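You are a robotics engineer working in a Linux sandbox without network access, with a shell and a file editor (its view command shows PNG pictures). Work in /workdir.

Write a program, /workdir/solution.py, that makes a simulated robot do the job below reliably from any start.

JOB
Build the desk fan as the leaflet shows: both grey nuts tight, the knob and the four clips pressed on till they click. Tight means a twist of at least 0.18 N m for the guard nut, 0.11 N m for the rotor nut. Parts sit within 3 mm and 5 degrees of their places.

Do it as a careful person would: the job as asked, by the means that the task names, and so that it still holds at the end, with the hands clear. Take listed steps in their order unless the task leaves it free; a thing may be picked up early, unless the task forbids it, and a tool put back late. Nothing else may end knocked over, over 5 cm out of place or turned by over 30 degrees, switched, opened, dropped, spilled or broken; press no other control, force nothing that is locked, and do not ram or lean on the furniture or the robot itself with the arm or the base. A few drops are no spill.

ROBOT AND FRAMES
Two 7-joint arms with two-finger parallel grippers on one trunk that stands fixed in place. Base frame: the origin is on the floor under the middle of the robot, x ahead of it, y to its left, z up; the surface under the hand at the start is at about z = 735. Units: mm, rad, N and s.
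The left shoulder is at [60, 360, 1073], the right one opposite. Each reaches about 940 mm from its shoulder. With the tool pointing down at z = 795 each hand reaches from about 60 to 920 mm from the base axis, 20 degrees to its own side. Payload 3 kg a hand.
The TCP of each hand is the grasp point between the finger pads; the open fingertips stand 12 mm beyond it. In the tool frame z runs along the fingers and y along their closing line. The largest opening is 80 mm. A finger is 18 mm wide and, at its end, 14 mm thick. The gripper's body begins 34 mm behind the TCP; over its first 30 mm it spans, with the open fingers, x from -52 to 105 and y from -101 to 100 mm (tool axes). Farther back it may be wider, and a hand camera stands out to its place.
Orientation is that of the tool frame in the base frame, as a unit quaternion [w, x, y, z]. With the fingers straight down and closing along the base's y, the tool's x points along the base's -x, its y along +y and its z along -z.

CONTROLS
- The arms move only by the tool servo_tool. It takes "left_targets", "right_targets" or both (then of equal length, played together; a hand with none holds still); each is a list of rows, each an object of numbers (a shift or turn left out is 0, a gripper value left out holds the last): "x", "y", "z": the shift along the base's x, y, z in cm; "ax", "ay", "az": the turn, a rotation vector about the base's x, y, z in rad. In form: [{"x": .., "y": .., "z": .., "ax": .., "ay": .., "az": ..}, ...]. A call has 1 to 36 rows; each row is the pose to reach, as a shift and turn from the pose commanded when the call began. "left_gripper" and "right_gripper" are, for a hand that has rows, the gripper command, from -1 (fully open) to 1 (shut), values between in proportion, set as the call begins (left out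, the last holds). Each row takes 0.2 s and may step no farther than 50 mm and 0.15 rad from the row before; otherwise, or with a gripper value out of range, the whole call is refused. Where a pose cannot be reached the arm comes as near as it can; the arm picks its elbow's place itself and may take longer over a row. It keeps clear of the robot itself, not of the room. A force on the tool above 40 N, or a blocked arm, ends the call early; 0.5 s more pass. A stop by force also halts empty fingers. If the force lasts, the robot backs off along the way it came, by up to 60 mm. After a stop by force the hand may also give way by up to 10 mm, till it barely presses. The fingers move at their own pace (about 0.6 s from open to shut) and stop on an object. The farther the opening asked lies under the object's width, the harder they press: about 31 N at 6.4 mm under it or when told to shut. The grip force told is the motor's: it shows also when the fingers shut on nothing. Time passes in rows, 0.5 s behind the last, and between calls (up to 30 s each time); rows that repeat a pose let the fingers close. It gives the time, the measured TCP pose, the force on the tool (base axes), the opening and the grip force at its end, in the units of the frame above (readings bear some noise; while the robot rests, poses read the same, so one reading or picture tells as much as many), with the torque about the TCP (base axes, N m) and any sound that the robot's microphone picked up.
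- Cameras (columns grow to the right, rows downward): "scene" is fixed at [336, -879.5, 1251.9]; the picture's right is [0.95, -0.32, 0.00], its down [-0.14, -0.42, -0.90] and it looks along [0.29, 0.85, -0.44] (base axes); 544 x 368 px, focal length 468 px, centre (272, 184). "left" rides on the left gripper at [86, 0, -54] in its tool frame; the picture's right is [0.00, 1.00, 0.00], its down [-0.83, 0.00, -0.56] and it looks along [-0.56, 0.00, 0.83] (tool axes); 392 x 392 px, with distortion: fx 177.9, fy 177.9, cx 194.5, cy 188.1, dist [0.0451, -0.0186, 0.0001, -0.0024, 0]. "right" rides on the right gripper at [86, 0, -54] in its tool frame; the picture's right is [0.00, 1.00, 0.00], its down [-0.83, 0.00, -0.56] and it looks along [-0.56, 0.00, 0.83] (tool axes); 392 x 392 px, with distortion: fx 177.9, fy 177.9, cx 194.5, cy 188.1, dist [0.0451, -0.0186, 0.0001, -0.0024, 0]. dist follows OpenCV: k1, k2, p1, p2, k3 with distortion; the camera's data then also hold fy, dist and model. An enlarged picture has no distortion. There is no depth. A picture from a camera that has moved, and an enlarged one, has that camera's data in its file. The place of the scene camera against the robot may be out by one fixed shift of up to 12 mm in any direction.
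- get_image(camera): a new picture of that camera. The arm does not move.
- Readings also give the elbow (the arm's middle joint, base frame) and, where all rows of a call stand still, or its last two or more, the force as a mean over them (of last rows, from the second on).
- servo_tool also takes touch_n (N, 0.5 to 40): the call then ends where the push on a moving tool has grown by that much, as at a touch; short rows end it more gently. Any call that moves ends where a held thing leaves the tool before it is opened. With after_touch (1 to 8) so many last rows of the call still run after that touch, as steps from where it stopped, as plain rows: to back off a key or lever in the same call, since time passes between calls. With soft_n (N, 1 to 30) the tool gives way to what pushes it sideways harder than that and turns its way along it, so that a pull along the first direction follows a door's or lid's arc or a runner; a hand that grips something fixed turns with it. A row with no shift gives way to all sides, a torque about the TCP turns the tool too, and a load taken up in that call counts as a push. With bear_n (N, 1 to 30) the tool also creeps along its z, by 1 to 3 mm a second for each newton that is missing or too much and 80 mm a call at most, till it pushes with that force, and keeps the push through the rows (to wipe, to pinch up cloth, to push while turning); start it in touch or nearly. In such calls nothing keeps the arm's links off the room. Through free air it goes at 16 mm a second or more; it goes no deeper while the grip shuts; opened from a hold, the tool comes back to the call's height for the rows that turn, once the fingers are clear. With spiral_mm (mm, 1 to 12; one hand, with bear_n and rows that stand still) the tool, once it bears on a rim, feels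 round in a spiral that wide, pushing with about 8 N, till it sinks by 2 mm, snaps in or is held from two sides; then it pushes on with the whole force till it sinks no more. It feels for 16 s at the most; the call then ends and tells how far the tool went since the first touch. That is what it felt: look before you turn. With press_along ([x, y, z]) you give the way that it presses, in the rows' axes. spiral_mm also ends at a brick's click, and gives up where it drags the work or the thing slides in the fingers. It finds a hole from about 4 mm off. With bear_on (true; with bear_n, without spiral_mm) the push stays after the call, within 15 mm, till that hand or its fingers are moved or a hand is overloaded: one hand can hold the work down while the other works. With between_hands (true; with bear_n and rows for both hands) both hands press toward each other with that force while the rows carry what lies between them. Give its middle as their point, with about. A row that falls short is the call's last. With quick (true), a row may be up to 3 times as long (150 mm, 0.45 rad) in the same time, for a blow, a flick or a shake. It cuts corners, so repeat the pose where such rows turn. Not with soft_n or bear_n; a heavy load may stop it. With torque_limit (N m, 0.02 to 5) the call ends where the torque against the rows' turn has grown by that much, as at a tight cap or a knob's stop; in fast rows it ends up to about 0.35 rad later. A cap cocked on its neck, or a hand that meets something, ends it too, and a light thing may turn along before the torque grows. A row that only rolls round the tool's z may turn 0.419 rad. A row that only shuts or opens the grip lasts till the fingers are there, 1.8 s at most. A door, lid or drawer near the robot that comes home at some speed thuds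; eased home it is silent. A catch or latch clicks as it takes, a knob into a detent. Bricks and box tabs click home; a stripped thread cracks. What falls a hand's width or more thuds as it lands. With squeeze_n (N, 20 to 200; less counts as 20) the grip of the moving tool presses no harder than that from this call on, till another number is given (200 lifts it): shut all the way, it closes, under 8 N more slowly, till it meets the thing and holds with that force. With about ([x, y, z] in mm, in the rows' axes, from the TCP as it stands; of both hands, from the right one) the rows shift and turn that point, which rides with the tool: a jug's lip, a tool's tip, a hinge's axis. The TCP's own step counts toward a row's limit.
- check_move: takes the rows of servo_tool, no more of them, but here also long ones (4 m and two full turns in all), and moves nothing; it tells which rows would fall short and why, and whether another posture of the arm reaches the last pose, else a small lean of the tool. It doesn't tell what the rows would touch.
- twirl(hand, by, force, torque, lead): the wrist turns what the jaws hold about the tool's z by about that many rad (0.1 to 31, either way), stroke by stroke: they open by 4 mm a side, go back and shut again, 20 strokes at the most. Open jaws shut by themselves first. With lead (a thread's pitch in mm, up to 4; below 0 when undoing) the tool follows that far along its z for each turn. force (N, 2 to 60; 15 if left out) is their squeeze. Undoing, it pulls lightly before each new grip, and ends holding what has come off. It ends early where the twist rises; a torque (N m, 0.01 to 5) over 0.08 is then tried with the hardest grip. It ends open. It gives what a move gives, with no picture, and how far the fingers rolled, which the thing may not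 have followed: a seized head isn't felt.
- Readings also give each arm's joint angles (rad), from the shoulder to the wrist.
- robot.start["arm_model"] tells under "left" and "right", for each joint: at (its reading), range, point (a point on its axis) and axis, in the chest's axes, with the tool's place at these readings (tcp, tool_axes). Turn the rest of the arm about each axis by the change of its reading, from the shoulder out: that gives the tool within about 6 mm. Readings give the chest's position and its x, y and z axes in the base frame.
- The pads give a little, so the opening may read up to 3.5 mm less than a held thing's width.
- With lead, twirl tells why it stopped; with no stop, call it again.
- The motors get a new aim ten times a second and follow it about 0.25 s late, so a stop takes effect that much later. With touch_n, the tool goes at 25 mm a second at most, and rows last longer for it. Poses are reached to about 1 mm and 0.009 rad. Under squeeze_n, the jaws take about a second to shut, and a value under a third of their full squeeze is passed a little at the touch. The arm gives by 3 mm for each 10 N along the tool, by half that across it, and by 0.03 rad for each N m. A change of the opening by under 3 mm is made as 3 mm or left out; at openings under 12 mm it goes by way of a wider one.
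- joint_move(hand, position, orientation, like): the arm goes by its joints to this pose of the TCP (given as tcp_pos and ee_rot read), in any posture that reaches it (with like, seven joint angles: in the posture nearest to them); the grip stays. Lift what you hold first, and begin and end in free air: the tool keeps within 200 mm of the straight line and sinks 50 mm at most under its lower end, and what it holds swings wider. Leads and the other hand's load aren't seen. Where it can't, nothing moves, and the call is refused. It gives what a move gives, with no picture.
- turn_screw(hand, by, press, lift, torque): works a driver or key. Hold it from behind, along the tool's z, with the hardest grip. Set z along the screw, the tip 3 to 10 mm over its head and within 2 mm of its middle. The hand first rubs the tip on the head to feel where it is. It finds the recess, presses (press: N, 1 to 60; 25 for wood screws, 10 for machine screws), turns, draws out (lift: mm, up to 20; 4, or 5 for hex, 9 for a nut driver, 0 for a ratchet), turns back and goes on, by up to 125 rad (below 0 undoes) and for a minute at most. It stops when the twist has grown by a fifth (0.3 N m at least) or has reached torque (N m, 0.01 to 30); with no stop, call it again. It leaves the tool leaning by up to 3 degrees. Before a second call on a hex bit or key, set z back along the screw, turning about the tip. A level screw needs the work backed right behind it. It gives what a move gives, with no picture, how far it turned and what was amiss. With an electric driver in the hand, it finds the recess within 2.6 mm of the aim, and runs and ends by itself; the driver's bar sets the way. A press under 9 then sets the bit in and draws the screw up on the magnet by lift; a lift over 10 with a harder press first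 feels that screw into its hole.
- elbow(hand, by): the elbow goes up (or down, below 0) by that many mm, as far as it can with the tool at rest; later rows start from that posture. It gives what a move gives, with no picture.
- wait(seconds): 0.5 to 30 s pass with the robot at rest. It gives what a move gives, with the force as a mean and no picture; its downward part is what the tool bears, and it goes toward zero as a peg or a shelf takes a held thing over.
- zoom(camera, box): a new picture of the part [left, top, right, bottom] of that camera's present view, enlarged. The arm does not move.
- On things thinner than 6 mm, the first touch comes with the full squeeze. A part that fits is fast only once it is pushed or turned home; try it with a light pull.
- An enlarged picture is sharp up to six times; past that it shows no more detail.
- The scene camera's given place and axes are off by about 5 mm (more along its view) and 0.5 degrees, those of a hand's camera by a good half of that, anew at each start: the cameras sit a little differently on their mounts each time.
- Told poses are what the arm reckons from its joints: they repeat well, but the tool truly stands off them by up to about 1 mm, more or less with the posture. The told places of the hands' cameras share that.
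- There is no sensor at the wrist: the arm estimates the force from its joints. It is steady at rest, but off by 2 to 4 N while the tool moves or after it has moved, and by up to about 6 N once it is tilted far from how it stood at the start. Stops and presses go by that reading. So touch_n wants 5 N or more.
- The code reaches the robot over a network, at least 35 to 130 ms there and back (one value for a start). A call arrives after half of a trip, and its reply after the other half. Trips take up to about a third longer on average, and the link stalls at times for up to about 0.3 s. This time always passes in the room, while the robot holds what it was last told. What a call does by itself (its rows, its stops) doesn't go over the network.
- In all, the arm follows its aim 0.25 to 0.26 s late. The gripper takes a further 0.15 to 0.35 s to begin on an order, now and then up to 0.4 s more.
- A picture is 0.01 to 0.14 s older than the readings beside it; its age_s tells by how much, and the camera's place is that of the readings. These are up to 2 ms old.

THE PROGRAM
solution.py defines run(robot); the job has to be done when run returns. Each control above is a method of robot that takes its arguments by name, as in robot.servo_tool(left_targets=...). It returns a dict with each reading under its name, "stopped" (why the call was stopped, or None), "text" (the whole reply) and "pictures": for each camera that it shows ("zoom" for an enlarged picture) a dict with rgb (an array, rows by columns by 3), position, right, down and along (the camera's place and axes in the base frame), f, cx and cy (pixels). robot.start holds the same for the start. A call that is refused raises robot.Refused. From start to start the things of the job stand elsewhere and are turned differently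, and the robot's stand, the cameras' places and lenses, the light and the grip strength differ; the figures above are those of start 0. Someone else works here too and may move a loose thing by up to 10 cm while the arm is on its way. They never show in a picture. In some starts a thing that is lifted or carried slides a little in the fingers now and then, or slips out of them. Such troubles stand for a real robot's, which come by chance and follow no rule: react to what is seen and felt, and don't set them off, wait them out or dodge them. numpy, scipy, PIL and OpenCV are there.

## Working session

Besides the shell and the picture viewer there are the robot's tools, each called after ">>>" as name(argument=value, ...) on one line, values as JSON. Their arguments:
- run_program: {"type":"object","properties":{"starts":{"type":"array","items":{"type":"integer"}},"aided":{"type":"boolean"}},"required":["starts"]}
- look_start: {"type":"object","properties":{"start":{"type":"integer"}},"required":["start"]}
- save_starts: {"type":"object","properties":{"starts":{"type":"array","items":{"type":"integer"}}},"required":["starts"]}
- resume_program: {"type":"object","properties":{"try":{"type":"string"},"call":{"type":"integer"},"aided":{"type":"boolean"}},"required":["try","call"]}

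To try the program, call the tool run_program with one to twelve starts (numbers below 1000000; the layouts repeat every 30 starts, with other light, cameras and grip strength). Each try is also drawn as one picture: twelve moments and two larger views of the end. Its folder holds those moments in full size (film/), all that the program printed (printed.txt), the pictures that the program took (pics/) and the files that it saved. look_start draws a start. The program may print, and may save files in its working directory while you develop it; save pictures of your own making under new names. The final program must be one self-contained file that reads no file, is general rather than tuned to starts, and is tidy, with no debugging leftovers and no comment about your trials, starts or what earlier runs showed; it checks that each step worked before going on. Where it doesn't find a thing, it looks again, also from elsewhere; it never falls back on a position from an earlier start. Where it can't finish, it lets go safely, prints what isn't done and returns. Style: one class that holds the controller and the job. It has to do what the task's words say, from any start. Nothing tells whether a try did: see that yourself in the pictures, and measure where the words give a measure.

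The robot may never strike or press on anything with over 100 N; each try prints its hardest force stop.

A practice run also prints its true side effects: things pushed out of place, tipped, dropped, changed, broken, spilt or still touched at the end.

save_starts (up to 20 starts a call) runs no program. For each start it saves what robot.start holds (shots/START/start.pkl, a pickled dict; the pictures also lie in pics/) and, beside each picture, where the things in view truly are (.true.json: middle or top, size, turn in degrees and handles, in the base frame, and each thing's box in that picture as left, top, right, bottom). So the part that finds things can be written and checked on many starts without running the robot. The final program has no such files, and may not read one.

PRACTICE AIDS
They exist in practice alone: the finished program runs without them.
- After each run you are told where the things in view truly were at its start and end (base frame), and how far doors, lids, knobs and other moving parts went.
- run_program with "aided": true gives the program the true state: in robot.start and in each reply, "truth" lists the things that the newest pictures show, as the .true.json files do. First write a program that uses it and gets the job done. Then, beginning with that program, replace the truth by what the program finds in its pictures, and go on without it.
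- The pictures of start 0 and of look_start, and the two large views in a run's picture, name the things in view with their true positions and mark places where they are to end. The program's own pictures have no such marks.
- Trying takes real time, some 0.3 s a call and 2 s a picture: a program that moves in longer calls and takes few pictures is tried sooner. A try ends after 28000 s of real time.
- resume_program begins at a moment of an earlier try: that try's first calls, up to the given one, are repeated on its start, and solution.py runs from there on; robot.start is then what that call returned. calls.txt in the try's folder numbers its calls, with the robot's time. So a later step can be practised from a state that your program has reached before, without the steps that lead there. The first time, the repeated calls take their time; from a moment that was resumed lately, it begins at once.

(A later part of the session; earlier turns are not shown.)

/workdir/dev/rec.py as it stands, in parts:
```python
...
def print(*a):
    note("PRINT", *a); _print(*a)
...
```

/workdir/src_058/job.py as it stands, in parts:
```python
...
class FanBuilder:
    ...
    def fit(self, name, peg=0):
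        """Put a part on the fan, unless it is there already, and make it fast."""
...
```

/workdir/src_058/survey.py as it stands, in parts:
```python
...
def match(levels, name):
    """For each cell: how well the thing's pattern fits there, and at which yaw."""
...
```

>>> run_program(starts=[2010,2011,2012,2013,2014,2015,2016,2017,2018,2019,2020,2021], aided=true)

```text
start 2010: the program ran to its end; ended at 1000 s after 604 calls; force stops 0; side effects: none; picture: runs/058_start2010/film.png
truly, at the start (base frame, mm): fan stand middle [539.0, -105.0, 826.0], turned -73.0 degrees; bowl guard middle [483.0, 82.0, 760.0], turned 89.0 degrees; shaft spacer middle [699.0, -83.0, 739.0], turned -29.0 degrees; fan rotor middle [729.0, 125.0, 746.0], turned -78.0 degrees; domed guard middle [505.0, -319.0, 758.0], turned 63.0 degrees; speed knob middle [764.0, -32.0, 743.0], turned 39.0 degrees; guard nut middle [688.0, -374.0, 741.0], turned 177.0 degrees; rotor nut middle [752.0, -335.0, 743.0], turned 126.0 degrees; guard clip middle [784.0, -221.0, 744.0], turned -161.0 degrees; guard clip middle [760.0, -106.0, 744.0], turned -167.0 degrees; guard clip middle [659.0, -147.0, 744.0], turned 16.0 degrees; guard clip middle [721.0, -448.0, 744.0], turned -110.0 degrees; suitcase wheel middle [550.0, -499.0, 741.0], turned -90.0 degrees; suitcase wheel middle [636.0, -499.0, 741.0], turned -90.0 degrees; suitcase wheel middle [550.0, -585.0, 741.0], turned -90.0 degrees; suitcase wheel middle [636.0, -585.0, 741.0], turned -90.0 degrees
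truly, at the end (base frame, mm): fan stand middle [385.0, -90.0, 826.0], turned 39.0 degrees; bowl guard middle [369.0, -71.0, 885.0], turned 129.0 degrees; shaft spacer middle [369.0, -71.0, 880.0], turned -38.0 degrees; fan rotor middle [367.0, -74.0, 896.0], turned -79.0 degrees; domed guard middle [369.0, -71.0, 917.0], turned 129.0 degrees; speed knob middle [418.0, -131.0, 763.0], turned 157.0 degrees; guard nut middle [369.0, -70.0, 870.0], turned 173.0 degrees; rotor nut middle [369.0, -70.0, 916.0], turned 73.0 degrees; guard clip middle [359.0, -169.0, 908.0], turned -78.0 degrees; guard clip middle [270.0, -61.0, 908.0], turned 52.0 degrees; guard clip middle [467.0, -81.0, 908.0], turned 178.0 degrees; folded teal t-shirt middle [508.0, 470.0, 766.0], turned -89.0 degrees; suitcase wheel middle [550.0, -585.0, 741.0], turned -90.0 degrees; suitcase wheel middle [550.0, -499.0, 741.0], turned -90.0 degrees; folded grey t-shirt middle [500.0, 462.0, 745.0], turned -91.0 degrees; suitcase wheel middle [636.0, -585.0, 741.0], turned -90.0 degrees
Setback at 136 s: the bowl slipped out of the fingers.
Setback at 209 s: the bowl sits badly in the fingers.
Setback at 562 s: the rotor nut slipped out of the fingers.
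The fan is built.

start 2011: the program ran to its end; ended at 862 s after 545 calls; force stops 0; side effects: none; picture: runs/058_start2011/film.png
truly, at the start (base frame, mm): fan stand middle [605.0, -2.0, 826.0], turned -178.0 degrees; bowl guard middle [576.0, 218.0, 760.0], turned 34.0 degrees; shaft spacer middle [727.0, 157.0, 739.0], turned 163.0 degrees; fan rotor middle [828.0, 241.0, 746.0], turned 177.0 degrees; domed guard middle [569.0, -242.0, 758.0], turned -105.0 degrees; speed knob middle [746.0, -9.0, 743.0], turned 75.0 degrees; guard nut middle [736.0, -78.0, 741.0], turned 91.0 degrees; rotor nut middle [704.0, -226.0, 743.0], turned -5.0 degrees; guard clip middle [488.0, 0.0, 744.0], turned -179.0 degrees; guard clip middle [797.0, -73.0, 744.0], turned -111.0 degrees; guard clip middle [700.0, -291.0, 744.0], turned 63.0 degrees; guard clip middle [789.0, -323.0, 744.0], turned 110.0 degrees; suitcase wheel middle [550.0, -399.0, 741.0], turned -90.0 degrees; suitcase wheel middle [636.0, -399.0, 741.0], turned -90.0 degrees; folded teal t-shirt middle [508.0, 570.0, 766.0], turned -89.0 degrees; suitcase wheel middle [550.0, -485.0, 741.0], turned -90.0 degrees
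truly, at the end (base frame, mm): fan stand middle [385.0, -94.0, 826.0], turned 112.0 degrees; bowl guard middle [361.0, -104.0, 885.0], turned 22.0 degrees; shaft spacer middle [362.0, -104.0, 880.0], turned 139.0 degrees; fan rotor middle [360.0, -100.0, 896.0], turned 152.0 degrees; domed guard middle [362.0, -104.0, 917.0], turned -68.0 degrees; speed knob middle [434.0, -74.0, 763.0], turned -107.0 degrees; guard nut middle [361.0, -103.0, 870.0], turned 59.0 degrees; rotor nut middle [361.0, -103.0, 916.0], turned -33.0 degrees; guard clip middle [452.0, -143.0, 908.0], turned 149.0 degrees; guard clip middle [322.0, -195.0, 908.0], turned -54.0 degrees; guard clip middle [400.0, -13.0, 908.0], turned 131.0 degrees; guard clip middle [270.0, -65.0, 908.0], turned -82.0 degrees; folded teal t-shirt middle [508.0, 570.0, 766.0], turned -89.0 degrees; castor rail middle [508.0, -675.0, 756.0], turned -90.0 degrees; folded grey t-shirt middle [500.0, 562.0, 745.0], turned -91.0 degrees; suitcase wheel middle [550.0, -485.0, 741.0], turned -90.0 degrees
The fan is built.

start 2012: the program ran to its end; ended at 853 s after 510 calls; force stops 0; side effects: none; picture: runs/058_start2012/film.png
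truly, at the start (base frame, mm): fan stand middle [625.0, -46.0, 826.0], turned -93.0 degrees; bowl guard middle [477.0, 155.0, 760.0], turned -3.0 degrees; shaft spacer middle [749.0, 28.0, 739.0], turned -102.0 degrees; fan rotor middle [812.0, 209.0, 746.0], turned -101.0 degrees; domed guard middle [527.0, -255.0, 758.0], turned -18.0 degrees; speed knob middle [776.0, -264.0, 743.0], turned -94.0 degrees; guard nut middle [754.0, -166.0, 741.0], turned -70.0 degrees; rotor nut middle [653.0, 70.0, 743.0], turned 73.0 degrees; guard clip middle [730.0, -241.0, 744.0], turned -142.0 degrees; guard clip middle [742.0, -21.0, 744.0], turned 98.0 degrees; guard clip middle [725.0, -318.0, 744.0], turned 74.0 degrees; guard clip middle [881.0, -374.0, 744.0], turned -52.0 degrees; suitcase wheel middle [636.0, -449.0, 741.0], turned -90.0 degrees; suitcase wheel middle [550.0, -449.0, 741.0], turned -90.0 degrees; desk fan leaflet middle [917.0, -101.0, 868.0], turned -87.0 degrees; castor leg middle [744.0, -459.0, 741.0], turned -94.0 degrees
truly, at the end (base frame, mm): fan stand middle [430.0, -39.0, 826.0], turned 31.0 degrees; bowl guard middle [417.0, -18.0, 885.0], turned 31.0 degrees; shaft spacer middle [416.0, -18.0, 880.0], turned -93.0 degrees; fan rotor middle [414.0, -14.0, 896.0], turned 160.0 degrees; domed guard middle [417.0, -18.0, 917.0], turned 31.0 degrees; speed knob middle [457.0, -84.0, 763.0], turned 27.0 degrees; guard nut middle [417.0, -17.0, 870.0], turned -65.0 degrees; rotor nut middle [417.0, -17.0, 916.0], turned 69.0 degrees; guard clip middle [513.0, -42.0, 908.0], turned -56.0 degrees; guard clip middle [321.0, 7.0, 908.0], turned -65.0 degrees; guard clip middle [393.0, -114.0, 908.0], turned 25.0 degrees; folded teal t-shirt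 middle [508.0, 520.0, 766.0], turned -89.0 degrees; folded grey t-shirt middle [500.0, 512.0, 745.0], turned -91.0 degrees; suitcase wheel middle [550.0, -535.0, 741.0], turned -90.0 degrees; castor rail middle [508.0, -725.0, 756.0], turned -90.0 degrees; suitcase wheel middle [636.0, -535.0, 741.0], turned -90.0 degrees
The fan is built.

start 2013: the program ran to its end; ended at 823 s after 502 calls; force stops 0; side effects: none; picture: runs/058_start2013/film.png
truly, at the start (base frame, mm): fan stand middle [575.0, 24.0, 826.0], turned 2.0 degrees; bowl guard middle [590.0, 310.0, 760.0], turned 120.0 degrees; shaft spacer middle [724.0, 136.0, 739.0], turned 78.0 degrees; fan rotor middle [846.0, 310.0, 746.0], turned 144.0 degrees; domed guard middle [487.0, -186.0, 758.0], turned 159.0 degrees; speed knob middle [608.0, 151.0, 743.0], turned -159.0 degrees; guard nut middle [756.0, -61.0, 741.0], turned 97.0 degrees; rotor nut middle [849.0, -280.0, 743.0], turned 38.0 degrees; guard clip middle [676.0, -41.0, 744.0], turned 114.0 degrees; guard clip middle [652.0, -262.0, 744.0], turned 16.0 degrees; guard clip middle [698.0, -148.0, 744.0], turned 146.0 degrees; guard clip middle [746.0, -194.0, 744.0], turned 30.0 degrees; suitcase wheel middle [550.0, -349.0, 741.0], turned -90.0 degrees; suitcase wheel middle [636.0, -349.0, 741.0], turned -90.0 degrees; suitcase wheel middle [550.0, -435.0, 741.0], turned -90.0 degrees
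truly, at the end (base frame, mm): fan stand middle [445.0, 7.0, 826.0], turned 105.0 degrees; bowl guard middle [421.0, 0.0, 885.0], turned 105.0 degrees; shaft spacer middle [422.0, 0.0, 880.0], turned 71.0 degrees; fan rotor middle [423.0, 4.0, 896.0], turned 104.0 degrees; domed guard middle [422.0, 0.0, 917.0], turned -166.0 degrees; speed knob middle [497.0, 21.0, 763.0], turned -121.0 degrees; guard nut middle [421.0, 1.0, 870.0], turned 54.0 degrees; rotor nut middle [421.0, 1.0, 916.0], turned 30.0 degrees; guard clip middle [506.0, -50.0, 908.0], turned 128.0 degrees; guard clip middle [336.0, 50.0, 908.0], turned 46.0 degrees; guard clip middle [371.0, -85.0, 908.0], turned -35.0 degrees; folded teal t-shirt middle [508.0, 620.0, 766.0], turned -89.0 degrees; castor rail middle [508.0, -625.0, 756.0], turned -90.0 degrees; folded grey t-shirt middle [500.0, 612.0, 745.0], turned -91.0 degrees; suitcase wheel middle [550.0, -435.0, 741.0], turned -90.0 degrees; brush tray middle [307.0, 615.0, 744.0], turned -90.0 degrees
The fan is built.

start 2014: the program ran to its end; ended at 1193 s after 726 calls; force stops 0; side effects: none; picture: runs/058_start2014/film.png
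truly, at the start (base frame, mm): fan stand middle [590.0, -73.0, 826.0], turned -98.0 degrees; bowl guard middle [618.0, 162.0, 760.0], turned -76.0 degrees; shaft spacer middle [785.0, 36.0, 739.0], turned 110.0 degrees; fan rotor middle [874.0, 218.0, 746.0], turned 45.0 degrees; domed guard middle [507.0, -276.0, 758.0], turned 152.0 degrees; speed knob middle [720.0, -5.0, 743.0], turned -129.0 degrees; guard nut middle [673.0, -287.0, 741.0], turned -68.0 degrees; rotor nut middle [735.0, -140.0, 743.0], turned -139.0 degrees; guard clip middle [807.0, -297.0, 744.0], turned -23.0 degrees; guard clip middle [745.0, -261.0, 744.0], turned 94.0 degrees; guard clip middle [658.0, -208.0, 744.0], turned -152.0 degrees; guard clip middle [783.0, -73.0, 744.0], turned -129.0 degrees; suitcase wheel middle [550.0, -449.0, 741.0], turned -90.0 degrees; suitcase wheel middle [636.0, -449.0, 741.0], turned -90.0 degrees; suitcase wheel middle [550.0, -535.0, 741.0], turned -90.0 degrees; suitcase wheel middle [636.0, -535.0, 741.0], turned -90.0 degrees
truly, at the end (base frame, mm): fan stand middle [438.0, -14.0, 826.0], turned 38.0 degrees; bowl guard middle [422.0, 5.0, 885.0], turned -52.0 degrees; shaft spacer middle [422.0, 5.0, 880.0], turned 104.0 degrees; fan rotor middle [426.0, 5.0, 896.0], turned 39.0 degrees; domed guard middle [422.0, 6.0, 917.0], turned 128.0 degrees; speed knob middle [470.0, -56.0, 763.0], turned -45.0 degrees; guard nut middle [422.0, 5.0, 870.0], turned -91.0 degrees; rotor nut middle [422.0, 5.0, 916.0], turned -145.0 degrees; guard clip middle [411.0, -93.0, 908.0], turned 56.0 degrees; guard clip middle [434.0, 103.0, 908.0], turned 91.0 degrees; guard clip middle [521.0, -6.0, 908.0], turned 10.0 degrees; guard clip middle [324.0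, 16.0, 908.0], turned -109.0 degrees; folded teal t-shirt middle [508.0, 520.0, 766.0], turned -89.0 degrees; folded grey t-shirt middle [500.0, 512.0, 745.0], turned -91.0 degrees; suitcase wheel middle [550.0, -535.0, 741.0], turned -90.0 degrees; castor rail middle [508.0, -725.0, 756.0], turned -90.0 degrees
Setback at 138 s: the bowl slipped out of the fingers.
Setback at 259 s: the bowl sits badly in the fingers.
Setback at 593 s: the spacer slipped out of the fingers.
The fan is built.

start 2015: the program ran to its end; ended at 893 s after 569 calls; force stops 0; side effects: none; picture: runs/058_start2015/film.png
truly, at the start (base frame, mm): fan stand middle [607.0, -37.0, 826.0], turned -92.0 degrees; bowl guard middle [499.0, 173.0, 760.0], turned 40.0 degrees; shaft spacer middle [734.0, 39.0, 739.0], turned 40.0 degrees; fan rotor middle [792.0, 310.0, 746.0], turned -26.0 degrees; domed guard middle [568.0, -236.0, 758.0], turned -176.0 degrees; speed knob middle [772.0, -112.0, 743.0], turned -147.0 degrees; guard nut middle [740.0, 138.0, 741.0], turned 62.0 degrees; rotor nut middle [795.0, -350.0, 743.0], turned 40.0 degrees; guard clip middle [795.0, -223.0, 744.0], turned -166.0 degrees; guard clip middle [731.0, -204.0, 744.0], turned 27.0 degrees; guard clip middle [653.0, 62.0, 744.0], turned 11.0 degrees; guard clip middle [706.0, -305.0, 744.0], turned -119.0 degrees; suitcase wheel middle [550.0, -399.0, 741.0], turned -90.0 degrees; suitcase wheel middle [636.0, -399.0, 741.0], turned -90.0 degrees
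truly, at the end (base frame, mm): fan stand middle [436.0, -14.0, 826.0], turned 35.0 degrees; bowl guard middle [423.0, 6.0, 885.0], turned 34.0 degrees; shaft spacer middle [423.0, 6.0, 880.0], turned 38.0 degrees; fan rotor middle [424.0, 3.0, 896.0], turned -28.0 degrees; domed guard middle [422.0, 7.0, 917.0], turned -146.0 degrees; speed knob middle [467.0, -58.0, 763.0], turned -43.0 degrees; guard nut middle [422.0, 6.0, 870.0], turned 31.0 degrees; rotor nut middle [422.0, 6.0, 916.0], turned 28.0 degrees; guard clip middle [404.0, -91.0, 908.0], turned -87.0 degrees; guard clip middle [441.0, 103.0, 908.0], turned 10.0 degrees; guard clip middle [325.0, 24.0, 908.0], turned -1.0 degrees; guard clip middle [520.0, -13.0, 908.0], turned 52.0 degrees; folded teal t-shirt middle [508.0, 570.0, 766.0], turned -89.0 degrees; castor rail middle [508.0, -675.0, 756.0], turned -90.0 degrees; folded grey t-shirt middle [500.0, 562.0, 745.0], turned -91.0 degrees; suitcase wheel middle [550.0, -485.0, 741.0], turned -90.0 degrees
Setback at 88 s: the knob isn't where it was.
Setback at 400 s: the spacer slipped out of the fingers.
The fan is built.

start 2016: the program ran to its end; ended at 889 s after 518 calls; force stops 0; side effects: none; picture: runs/058_start2016/film.png
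truly, at the start (base frame, mm): fan stand middle [576.0, 37.0, 826.0], turned 36.0 degrees; bowl guard middle [482.0, 280.0, 760.0], turned 22.0 degrees; shaft spacer middle [747.0, -102.0, 739.0], turned -23.0 degrees; fan rotor middle [822.0, 291.0, 746.0], turned 82.0 degrees; domed guard middle [469.0, -186.0, 758.0], turned 86.0 degrees; speed knob middle [793.0, 112.0, 743.0], turned 150.0 degrees; guard nut middle [745.0, -183.0, 741.0], turned -88.0 degrees; rotor nut middle [736.0, -39.0, 743.0], turned 97.0 degrees; guard clip middle [786.0, -4.0, 744.0], turned -1.0 degrees; guard clip middle [653.0, -233.0, 744.0], turned 138.0 degrees; guard clip middle [689.0, -108.0, 744.0], turned -92.0 degrees; guard clip middle [600.0, -240.0, 744.0], turned 121.0 degrees; suitcase wheel middle [550.0, -399.0, 741.0], turned -90.0 degrees; suitcase wheel middle [636.0, -399.0, 741.0], turned -90.0 degrees; castor leg middle [744.0, -409.0, 741.0], turned -94.0 degrees; suitcase wheel middle [550.0, -485.0, 741.0], turned -90.0 degrees
truly, at the end (base frame, mm): fan stand middle [445.0, -1.0, 826.0], turned 89.0 degrees; bowl guard middle [420.0, -1.0, 885.0], turned -1.0 degrees; shaft spacer middle [420.0, 0.0, 880.0], turned -26.0 degrees; fan rotor middle [423.0, 2.0, 896.0], turned 79.0 degrees; domed guard middle [421.0, -2.0, 917.0], turned 89.0 degrees; speed knob middle [498.0, -2.0, 763.0], turned -6.0 degrees; guard nut middle [420.0, 0.0, 870.0], turned -117.0 degrees; rotor nut middle [420.0, 0.0, 916.0], turned 97.0 degrees; guard clip middle [488.0, -73.0, 908.0], turned -47.0 degrees; guard clip middle [492.0, 67.0, 908.0], turned 2.0 degrees; guard clip middle [352.0, 71.0, 908.0], turned -35.0 degrees; guard clip middle [348.0, -69.0, 908.0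], turned 152.0 degrees; folded teal t-shirt middle [508.0, 570.0, 766.0], turned -89.0 degrees; castor rail middle [508.0, -675.0, 756.0], turned -90.0 degrees; folded grey t-shirt middle [500.0, 562.0, 745.0], turned -91.0 degrees; suitcase wheel middle [550.0, -485.0, 741.0], turned -90.0 degrees
Setback at 73 s: the stand slipped out of the fingers.
The fan is built.

start 2017: the program ran to its end; ended at 883 s after 505 calls; force stops 0; side effects: none; picture: runs/058_start2017/film.png
truly, at the start (base frame, mm): fan stand middle [630.0, -4.0, 826.0], turned -96.0 degrees; bowl guard middle [542.0, 199.0, 760.0], turned 33.0 degrees; shaft spacer middle [713.0, 147.0, 739.0], turned -123.0 degrees; fan rotor middle [773.0, 311.0, 746.0], turned 81.0 degrees; domed guard middle [520.0, -262.0, 758.0], turned 0.0 degrees; speed knob middle [566.0, -115.0, 743.0], turned 54.0 degrees; guard nut middle [715.0, -185.0, 741.0], turned -104.0 degrees; rotor nut middle [673.0, -306.0, 743.0], turned 52.0 degrees; guard clip middle [702.0, -360.0, 744.0], turned -21.0 degrees; guard clip middle [895.0, -259.0, 744.0], turned 89.0 degrees; guard clip middle [682.0, -114.0, 744.0], turned 139.0 degrees; guard clip middle [696.0, -255.0, 744.0], turned -123.0 degrees; suitcase wheel middle [550.0, -399.0, 741.0], turned -90.0 degrees; suitcase wheel middle [636.0, -399.0, 741.0], turned -90.0 degrees; suitcase wheel middle [550.0, -485.0, 741.0], turned -90.0 degrees; suitcase wheel middle [636.0, -485.0, 741.0], turned -90.0 degrees
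truly, at the end (base frame, mm): fan stand middle [429.0, -13.0, 826.0], turned 40.0 degrees; bowl guard middle [412.0, 6.0, 885.0], turned 41.0 degrees; shaft spacer middle [412.0, 6.0, 880.0], turned -125.0 degrees; fan rotor middle [416.0, 9.0, 896.0], turned 80.0 degrees; domed guard middle [412.0, 7.0, 917.0], turned 41.0 degrees; speed knob middle [463.0, -53.0, 763.0], turned -17.0 degrees; guard nut middle [412.0, 6.0, 870.0], turned -87.0 degrees; rotor nut middle [412.0, 6.0, 916.0], turned 60.0 degrees; guard clip middle [420.0, 104.0, 908.0], turned 65.0 degrees; guard clip middle [405.0, -93.0, 908.0], turned 166.0 degrees; guard clip middle [314.0, 13.0, 908.0], turned 67.0 degrees; guard clip middle [511.0, -2.0, 908.0], turned 54.0 degrees; folded teal t-shirt middle [508.0, 570.0, 766.0], turned -89.0 degrees; folded grey t-shirt middle [500.0, 562.0, 745.0], turned -91.0 degrees; castor rail middle [508.0, -675.0, 756.0], turned -90.0 degrees; suitcase wheel middle [550.0, -485.0, 741.0], turned -90.0 degrees
The fan is built.

start 2018: the program ran to its end; ended at 859 s after 518 calls; force stops 0; side effects: none; picture: runs/058_start2018/film.png
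truly, at the start (base frame, mm): fan stand middle [571.0, 3.0, 826.0], turned -6.0 degrees; bowl guard middle [454.0, 211.0, 760.0], turned -107.0 degrees; shaft spacer middle [675.0, 106.0, 739.0], turned 10.0 degrees; fan rotor middle [789.0, 227.0, 746.0], turned -73.0 degrees; domed guard middle [492.0, -208.0, 758.0], turned -107.0 degrees; speed knob middle [784.0, 81.0, 743.0], turned -169.0 degrees; guard nut middle [749.0, -24.0, 741.0], turned -162.0 degrees; rotor nut middle [677.0, -60.0, 743.0], turned -167.0 degrees; guard clip middle [805.0, -130.0, 744.0], turned 130.0 degrees; guard clip middle [658.0, -192.0, 744.0], turned -51.0 degrees; guard clip middle [726.0, 67.0, 744.0], turned 40.0 degrees; guard clip middle [710.0, -116.0, 744.0], turned 50.0 degrees; suitcase wheel middle [636.0, -399.0, 741.0], turned -90.0 degrees; suitcase wheel middle [550.0, -399.0, 741.0], turned -90.0 degrees; castor leg middle [744.0, -409.0, 741.0], turned -94.0 degrees; suitcase wheel middle [636.0, -485.0, 741.0], turned -90.0 degrees
truly, at the end (base frame, mm): fan stand middle [444.0, -1.0, 826.0], turned 75.0 degrees; bowl guard middle [420.0, 5.0, 885.0], turned -106.0 degrees; shaft spacer middle [420.0, 5.0, 880.0], turned 5.0 degrees; fan rotor middle [418.0, 2.0, 896.0], turned -79.0 degrees; domed guard middle [420.0, 5.0, 917.0], turned -106.0 degrees; speed knob middle [495.0, -15.0, 763.0], turned 30.0 degrees; guard nut middle [420.0, 6.0, 870.0], turned 174.0 degrees; rotor nut middle [420.0, 6.0, 916.0], turned -173.0 degrees; guard clip middle [468.0, -81.0, 908.0], turned -111.0 degrees; guard clip middle [506.0, 54.0, 908.0], turned 147.0 degrees; guard clip middle [371.0, 92.0, 908.0], turned 114.0 degrees; guard clip middle [333.0, -43.0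, 908.0], turned -22.0 degrees; folded teal t-shirt middle [508.0, 570.0, 766.0], turned -89.0 degrees; folded grey t-shirt middle [500.0, 562.0, 745.0], turned -91.0 degrees; castor rail middle [508.0, -675.0, 756.0], turned -90.0 degrees; suitcase wheel middle [550.0, -485.0, 741.0], turned -90.0 degrees
The fan is built.

start 2019: the program ran to its end; ended at 849 s after 501 calls; force stops 0; side effects: none; picture: runs/058_start2019/film.png
truly, at the start (base frame, mm): fan stand middle [630.0, 95.0, 826.0], turned -90.0 degrees; bowl guard middle [439.0, 238.0, 760.0], turned -7.0 degrees; shaft spacer middle [714.0, 184.0, 739.0], turned 5.0 degrees; fan rotor middle [656.0, 402.0, 746.0], turned -147.0 degrees; domed guard middle [586.0, -118.0, 758.0], turned 93.0 degrees; speed knob middle [754.0, 92.0, 743.0], turned -154.0 degrees; guard nut middle [738.0, -18.0, 741.0], turned 83.0 degrees; rotor nut middle [746.0, -184.0, 743.0], turned 29.0 degrees; guard clip middle [521.0, 48.0, 744.0], turned 112.0 degrees; guard clip middle [660.0, 206.0, 744.0], turned 146.0 degrees; guard clip middle [706.0, -258.0, 744.0], turned 57.0 degrees; guard clip middle [776.0, 146.0, 744.0], turned 24.0 degrees; suitcase wheel middle [550.0, -299.0, 741.0], turned -90.0 degrees; suitcase wheel middle [636.0, -299.0, 741.0], turned -90.0 degrees; suitcase wheel middle [550.0, -385.0, 741.0], turned -90.0 degrees; castor leg middle [744.0, -309.0, 741.0], turned -94.0 degrees
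truly, at the end (base frame, mm): fan stand middle [369.0, -20.0, 826.0], turned 117.0 degrees; bowl guard middle [347.0, -32.0, 885.0], turned 26.0 degrees; shaft spacer middle [347.0, -30.0, 880.0], turned -11.0 degrees; fan rotor middle [343.0, -29.0, 896.0], turned -152.0 degrees; domed guard middle [347.0, -31.0, 917.0], turned 116.0 degrees; speed knob middle [416.0, 4.0, 763.0], turned 18.0 degrees; guard nut middle [347.0, -31.0, 870.0], turned 65.0 degrees; rotor nut middle [347.0, -31.0, 916.0], turned 22.0 degrees; guard clip middle [315.0, -125.0, 908.0], turned 16.0 degrees; guard clip middle [378.0, 62.0, 908.0], turned 150.0 degrees; guard clip middle [253.0, 0.0, 908.0], turned -141.0 degrees; guard clip middle [440.0, -63.0, 908.0], turned 155.0 degrees; castor rail middle [508.0, -575.0, 756.0], turned -90.0 degrees; folded teal t-shirt middle [508.0, 670.0, 766.0], turned -89.0 degrees; folded grey t-shirt middle [500.0, 662.0, 745.0], turned -91.0 degrees; wheel axle middle [635.0, -750.0, 766.0], turned -90.0 degrees
The fan is built.

start 2020: the program ran to its end; ended at 806 s after 487 calls; force stops 0; side effects: none; picture: runs/058_start2020/film.png
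truly, at the start (base frame, mm): fan stand middle [638.0, -86.0, 826.0], turned -87.0 degrees; bowl guard middle [374.0, -23.0, 760.0], turned -178.0 degrees; shaft spacer middle [622.0, 133.0, 739.0], turned 119.0 degrees; fan rotor middle [822.0, 148.0, 746.0], turned 1.0 degrees; domed guard middle [564.0, -305.0, 758.0], turned -90.0 degrees; speed knob middle [797.0, -117.0, 743.0], turned 109.0 degrees; guard nut middle [698.0, 31.0, 741.0], turned -56.0 degrees; rotor nut middle [588.0, -186.0, 743.0], turned 110.0 degrees; guard clip middle [696.0, -284.0, 744.0], turned -178.0 degrees; guard clip middle [704.0, -177.0, 744.0], turned -18.0 degrees; guard clip middle [690.0, -394.0, 744.0], turned -131.0 degrees; guard clip middle [656.0, -178.0, 744.0], turned 106.0 degrees; folded teal t-shirt middle [508.0, 470.0, 766.0], turned -89.0 degrees; suitcase wheel middle [550.0, -499.0, 741.0], turned -90.0 degrees; folded grey t-shirt middle [500.0, 462.0, 745.0], turned -91.0 degrees; suitcase wheel middle [636.0, -499.0, 741.0], turned -90.0 degrees
truly, at the end (base frame, mm): fan stand middle [377.0, -200.0, 826.0], turned 95.0 degrees; bowl guard middle [352.0, -203.0, 885.0], turned -175.0 degrees; shaft spacer middle [352.0, -202.0, 880.0], turned 116.0 degrees; fan rotor middle [355.0, -205.0, 896.0], turned -5.0 degrees; domed guard middle [353.0, -203.0, 917.0], turned -85.0 degrees; speed knob middle [430.0, -195.0, 763.0], turned -66.0 degrees; guard nut middle [352.0, -202.0, 870.0], turned -80.0 degrees; rotor nut middle [352.0, -202.0, 916.0], turned 170.0 degrees; guard clip middle [429.0, -266.0, 908.0], turned -38.0 degrees; guard clip middle [416.0, -126.0, 908.0], turned -35.0 degrees; guard clip middle [289.0, -279.0, 908.0], turned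 -80.0 degrees; guard clip middle [276.0, -139.0, 908.0], turned 55.0 degrees; folded teal t-shirt middle [508.0, 470.0, 766.0], turned -89.0 degrees; suitcase wheel middle [550.0, -585.0, 741.0], turned -90.0 degrees; suitcase wheel middle [550.0, -499.0, 741.0], turned -90.0 degrees; folded grey t-shirt middle [500.0, 462.0, 745.0], turned -91.0 degrees
The fan is built.

start 2021: the program ran to its end; ended at 909 s after 546 calls; force stops 0; side effects: none; picture: runs/058_start2021/film.png
truly, at the start (base frame, mm): fan stand middle [603.0, 106.0, 826.0], turned -96.0 degrees; bowl guard middle [571.0, 306.0, 760.0], turned 28.0 degrees; shaft spacer middle [775.0, 215.0, 739.0], turned -179.0 degrees; fan rotor middle [796.0, 421.0, 746.0], turned -152.0 degrees; domed guard middle [457.0, -128.0, 758.0], turned -130.0 degrees; speed knob middle [730.0, 283.0, 743.0], turned -67.0 degrees; guard nut middle [661.0, -96.0, 741.0], turned 78.0 degrees; rotor nut middle [789.0, -239.0, 743.0], turned 113.0 degrees; guard clip middle [784.0, -52.0, 744.0], turned 135.0 degrees; guard clip middle [728.0, 178.0, 744.0], turned -55.0 degrees; guard clip middle [724.0, -237.0, 744.0], turned 70.0 degrees; guard clip middle [619.0, -13.0, 744.0], turned 44.0 degrees; suitcase wheel middle [550.0, -299.0, 741.0], turned -90.0 degrees; suitcase wheel middle [636.0, -299.0, 741.0], turned -90.0 degrees; suitcase wheel middle [550.0, -385.0, 741.0], turned -90.0 degrees; suitcase wheel middle [636.0, -385.0, 741.0], turned -90.0 degrees
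truly, at the end (base frame, mm): fan stand middle [416.0, 71.0, 826.0], turned 143.0 degrees; bowl guard middle [401.0, 52.0, 885.0], turned -37.0 degrees; shaft spacer middle [402.0, 51.0, 880.0], turned 155.0 degrees; fan rotor middle [398.0, 52.0, 896.0], turned -151.0 degrees; domed guard middle [401.0, 51.0, 917.0], turned -127.0 degrees; speed knob middle [448.0, 114.0, 763.0], turned -25.0 degrees; guard nut middle [401.0, 51.0, 870.0], turned 69.0 degrees; rotor nut middle [401.0, 51.0, 916.0], turned 110.0 degrees; guard clip middle [499.0, 66.0, 908.0], turned -4.0 degrees; guard clip middle [387.0, 150.0, 908.0], turned -24.0 degrees; guard clip middle [303.0, 38.0, 908.0], turned -68.0 degrees; guard clip middle [415.0, -46.0, 908.0], turned 131.0 degrees; castor rail middle [508.0, -575.0, 756.0], turned -90.0 degrees; folded teal t-shirt middle [508.0, 670.0, 766.0], turned -89.0 degrees; folded grey t-shirt middle [500.0, 662.0, 745.0], turned -91.0 degrees; wheel axle middle [635.0, -750.0, 766.0], turned -90.0 degrees
Setback at 728 s: the clip isn't where it was.
The fan is built.
```

```bash
cd /workdir && cat > tools/margins.py <<'E'
import re,glob,os,sys,collections,numpy as np
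S=collections.defaultdict(list);H=collections.defaultdict(list);Lo=collections.defaultdict(list);F=[];TW=collections.defaultdict(list);clips=[]
for d in sorted(g for p in sys.argv[1:] for g in glob.glob(f'/workdir/runs/{p}*')):
    if not os.path.exists(d+'/trace.txt'): continue
    r=d.split('start')[1];step='';prev=None;k=0;idle=0;felt=False;on=set()
    for l in open(d+'/trace.txt'):
        if m:=re.match(r'==== STEP (\w+) ?(\D*?)( \d)? t ',l): step=m[2] or m[1]
        if m:=re.match(r'  fit(\d+) (\S+) (.*?) ?at .* support (\S+)',l):
            key=m[2];k=k+1 if key==prev else 0;prev=key
            S[(key.replace('height_on_fan<','').replace('see_held<','')+f'#{min(k,2)}',m[3] or step)].append((float(m[4]),r,int(m[1])))
        elif l.startswith('c') and 'zoom' not in l: prev=None
        if m:=re.match(r'  HEIGHT (.*) (\S+)',l): H[m[1]].append(m[2]=='None' and 99 or float(m[2]))
        if m:=re.match(r'  LOWERED (.*) (True|False) entry (\S+) \[(.*)\]',l):
            if not (m[1]=='rotor nut' and m[3]=='184.0'): Lo[m[1],m[2]].append(round(float(m[3])-float(m[4].split()[2]),1))
        if m:=re.match(r"  TWISTS (\{.*\}).* mean (\S+)",l):
            if m[1]=='{}': idle=float(m[2])
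            else: TW[step].append(round(float(m[2])-idle,2))
        if (m:=re.match(r'c(\d+) t=.* (\S+) \| \[.*?\] F \[(.*?)\]',l)) and 'bear_n' not in l:
            F.append((round(float(np.linalg.norm(np.array(m[3].split(','),float))),1),r,m[1],m[2][:30]))
        if m:=re.match(r'    TRUE guard clip \[ *(-?\d+) +(-?\d+) +908\]',l): on.add((round(int(m[1])/40),round(int(m[2])/40)))
    clips.append(len(on))
for k,v in sorted(S.items()):
    v.sort()
    if v[0][0]<.66 and 'measure_small#1' not in k[0] and 'measure_small#2' not in k[0]: print(k,len(v),'med',v[len(v)//2][0],' '.join(f'{a}@{b}:{c}' for a,b,c in v[:4] if a<.66))
print('H',{k:(round(min(v),1),sorted(np.round(v,1).tolist())[-2:]) for k,v in H.items()})
print('sink',{k:(min(v),max(v),len(v)) for k,v in Lo.items()})
print('twist',dict(TW));print('F',sorted(F)[::-1][:6]);print('clips seen at 908',clips)
E
python tools/margins.py 058
```

```text
('measure<find#0', 'dome') 12 med 0.82 0.65@2012:91
('measure<find#0', 'knob') 13 med 1.0 0.36@2015:9
('measure<find#0', 'site_stand') 26 med 0.53 0.4@2018:3 0.42@2019:3 0.44@2011:3 0.45@2013:3
('measure<find#1', 'site_stand') 13 med 0.54 0.48@2010:4 0.48@2018:4 0.49@2012:4 0.51@2017:4
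('measure<measure_fan#0', 'bowl') 4 med 0.62 0.57@2010:21 0.58@2010:32 0.62@2014:21 0.64@2014:33
('measure<measure_fan#0', 'knob') 1 med 0.59 0.59@2015:10
('measure<measure_fan#0', 'site_stand') 12 med 0.66 0.54@2010:5 0.61@2012:5 0.61@2014:5 0.61@2018:5
('measure<measure_small#0', 'clip') 51 med 0.99 0.0@2021:112 0.33@2018:104 0.35@2012:137 0.41@2017:145
('measure_fan<measure_post#0', 'guard nut') 12 med 0.62 0.44@2018:42 0.56@2010:60 0.6@2013:45 0.61@2016:45
('measure_fan<measure_post#0', 'rotor nut') 12 med 0.8 0.59@2016:87 0.6@2012:82
('measure_fan<site_stand#0', 'site_stand') 12 med 0.7 0.65@2010:6
('measure_post<put_on#0', 'clip') 48 med 0.73 0.59@2012:149 0.61@2011:134 0.61@2014:164 0.62@2017:109
('see_held#0', 'bowl') 85 med 0.78 0.22@2010:31 0.24@2014:32 0.64@2011:27 0.64@2019:27
('see_held#0', 'dome') 49 med 0.67 0.6@2011:103 0.61@2011:102 0.62@2010:119 0.62@2011:100
('see_held#0', 'guard nut') 54 med 0.75 0.58@2018:44 0.62@2013:47 0.63@2011:44 0.63@2011:45
('see_held#0', 'spacer') 51 med 0.84 0.65@2010:84
H {'knob': (-0.9, [0.7, 0.8]), 'bowl': (-0.3, [1.2, 1.2]), 'guard nut': (-0.6, [7.6, 7.9]), 'spacer': (-0.7, [0.3, 1.1]), 'rotor': (-0.8, [0.4, 1.0]), 'rotor nut': (-0.7, [7.8, 8.2]), 'dome': (-0.2, [0.7, 0.8]), 'clip': (-1.1, [2.2, 3.1])}
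sink {('knob', 'True'): (9.1, 10.4, 12), ('bowl', 'True'): (2.2, 4.0, 12), ('guard nut', 'True'): (2.7, 5.2, 12), ('spacer', 'True'): (39.9, 41.2, 12), ('rotor', 'True'): (11.6, 32.4, 12), ('rotor nut', 'True'): (1.9, 2.7, 12), ('dome', 'True'): (15.0, 16.8, 12), ('clip', 'True'): (2.8, 10.2, 48), ('guard nut', 'False'): (0.8, 2.2, 6), ('clip', 'False'): (1.3, 2.3, 6), ('knob', 'False'): (1.7, 1.7, 1), ('bowl', 'False'): (0.1, 0.6, 2), ('dome', 'False'): (1.6, 1.6, 1)}
twist {'guard nut': [0.44, 0.42, 0.61, 0.26, 0.41, 0.57, 0.38, 0.54, 0.4, 0.43, 0.38, 0.52], 'rotor nut': [0.23, 0.14, 0.25, 0.35, 0.3, 0.03, 0.31, 0.22, 0.31, 0.17, 0.16, 0.26, 0.2, 0.27, 0.4]}
F [(12.0, '2020', '292', 'roll<run_down<tighten'), (11.3, '2017', '46', 'set_down<site_stand<<module>'), (11.3, '2011', '297', 'roll<run_down<tighten'), (11.2, '2020', '279', 'roll<run_down<tighten'), (10.5, '2017', '44', 'lift<grip<site_stand'), (10.4, '2016', '45', 'lift<grip<site_stand')]
clips seen at 908 [2, 3, 3, 2, 2, 2, 2, 3, 2, 2, 2, 3]
```

```bash
cd /workdir && cat runs/0[345]*/trace.txt | grep -o "heard: .*" | cut -c1-40 | sort | uniq -c | sort -rn | head
```

```text
    368 heard: snap
     26 heard: thud
      6 heard: snap stops so far: 1, the hardest
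      1 heard: thud, thud, thud
      1 heard: thud, thud
```

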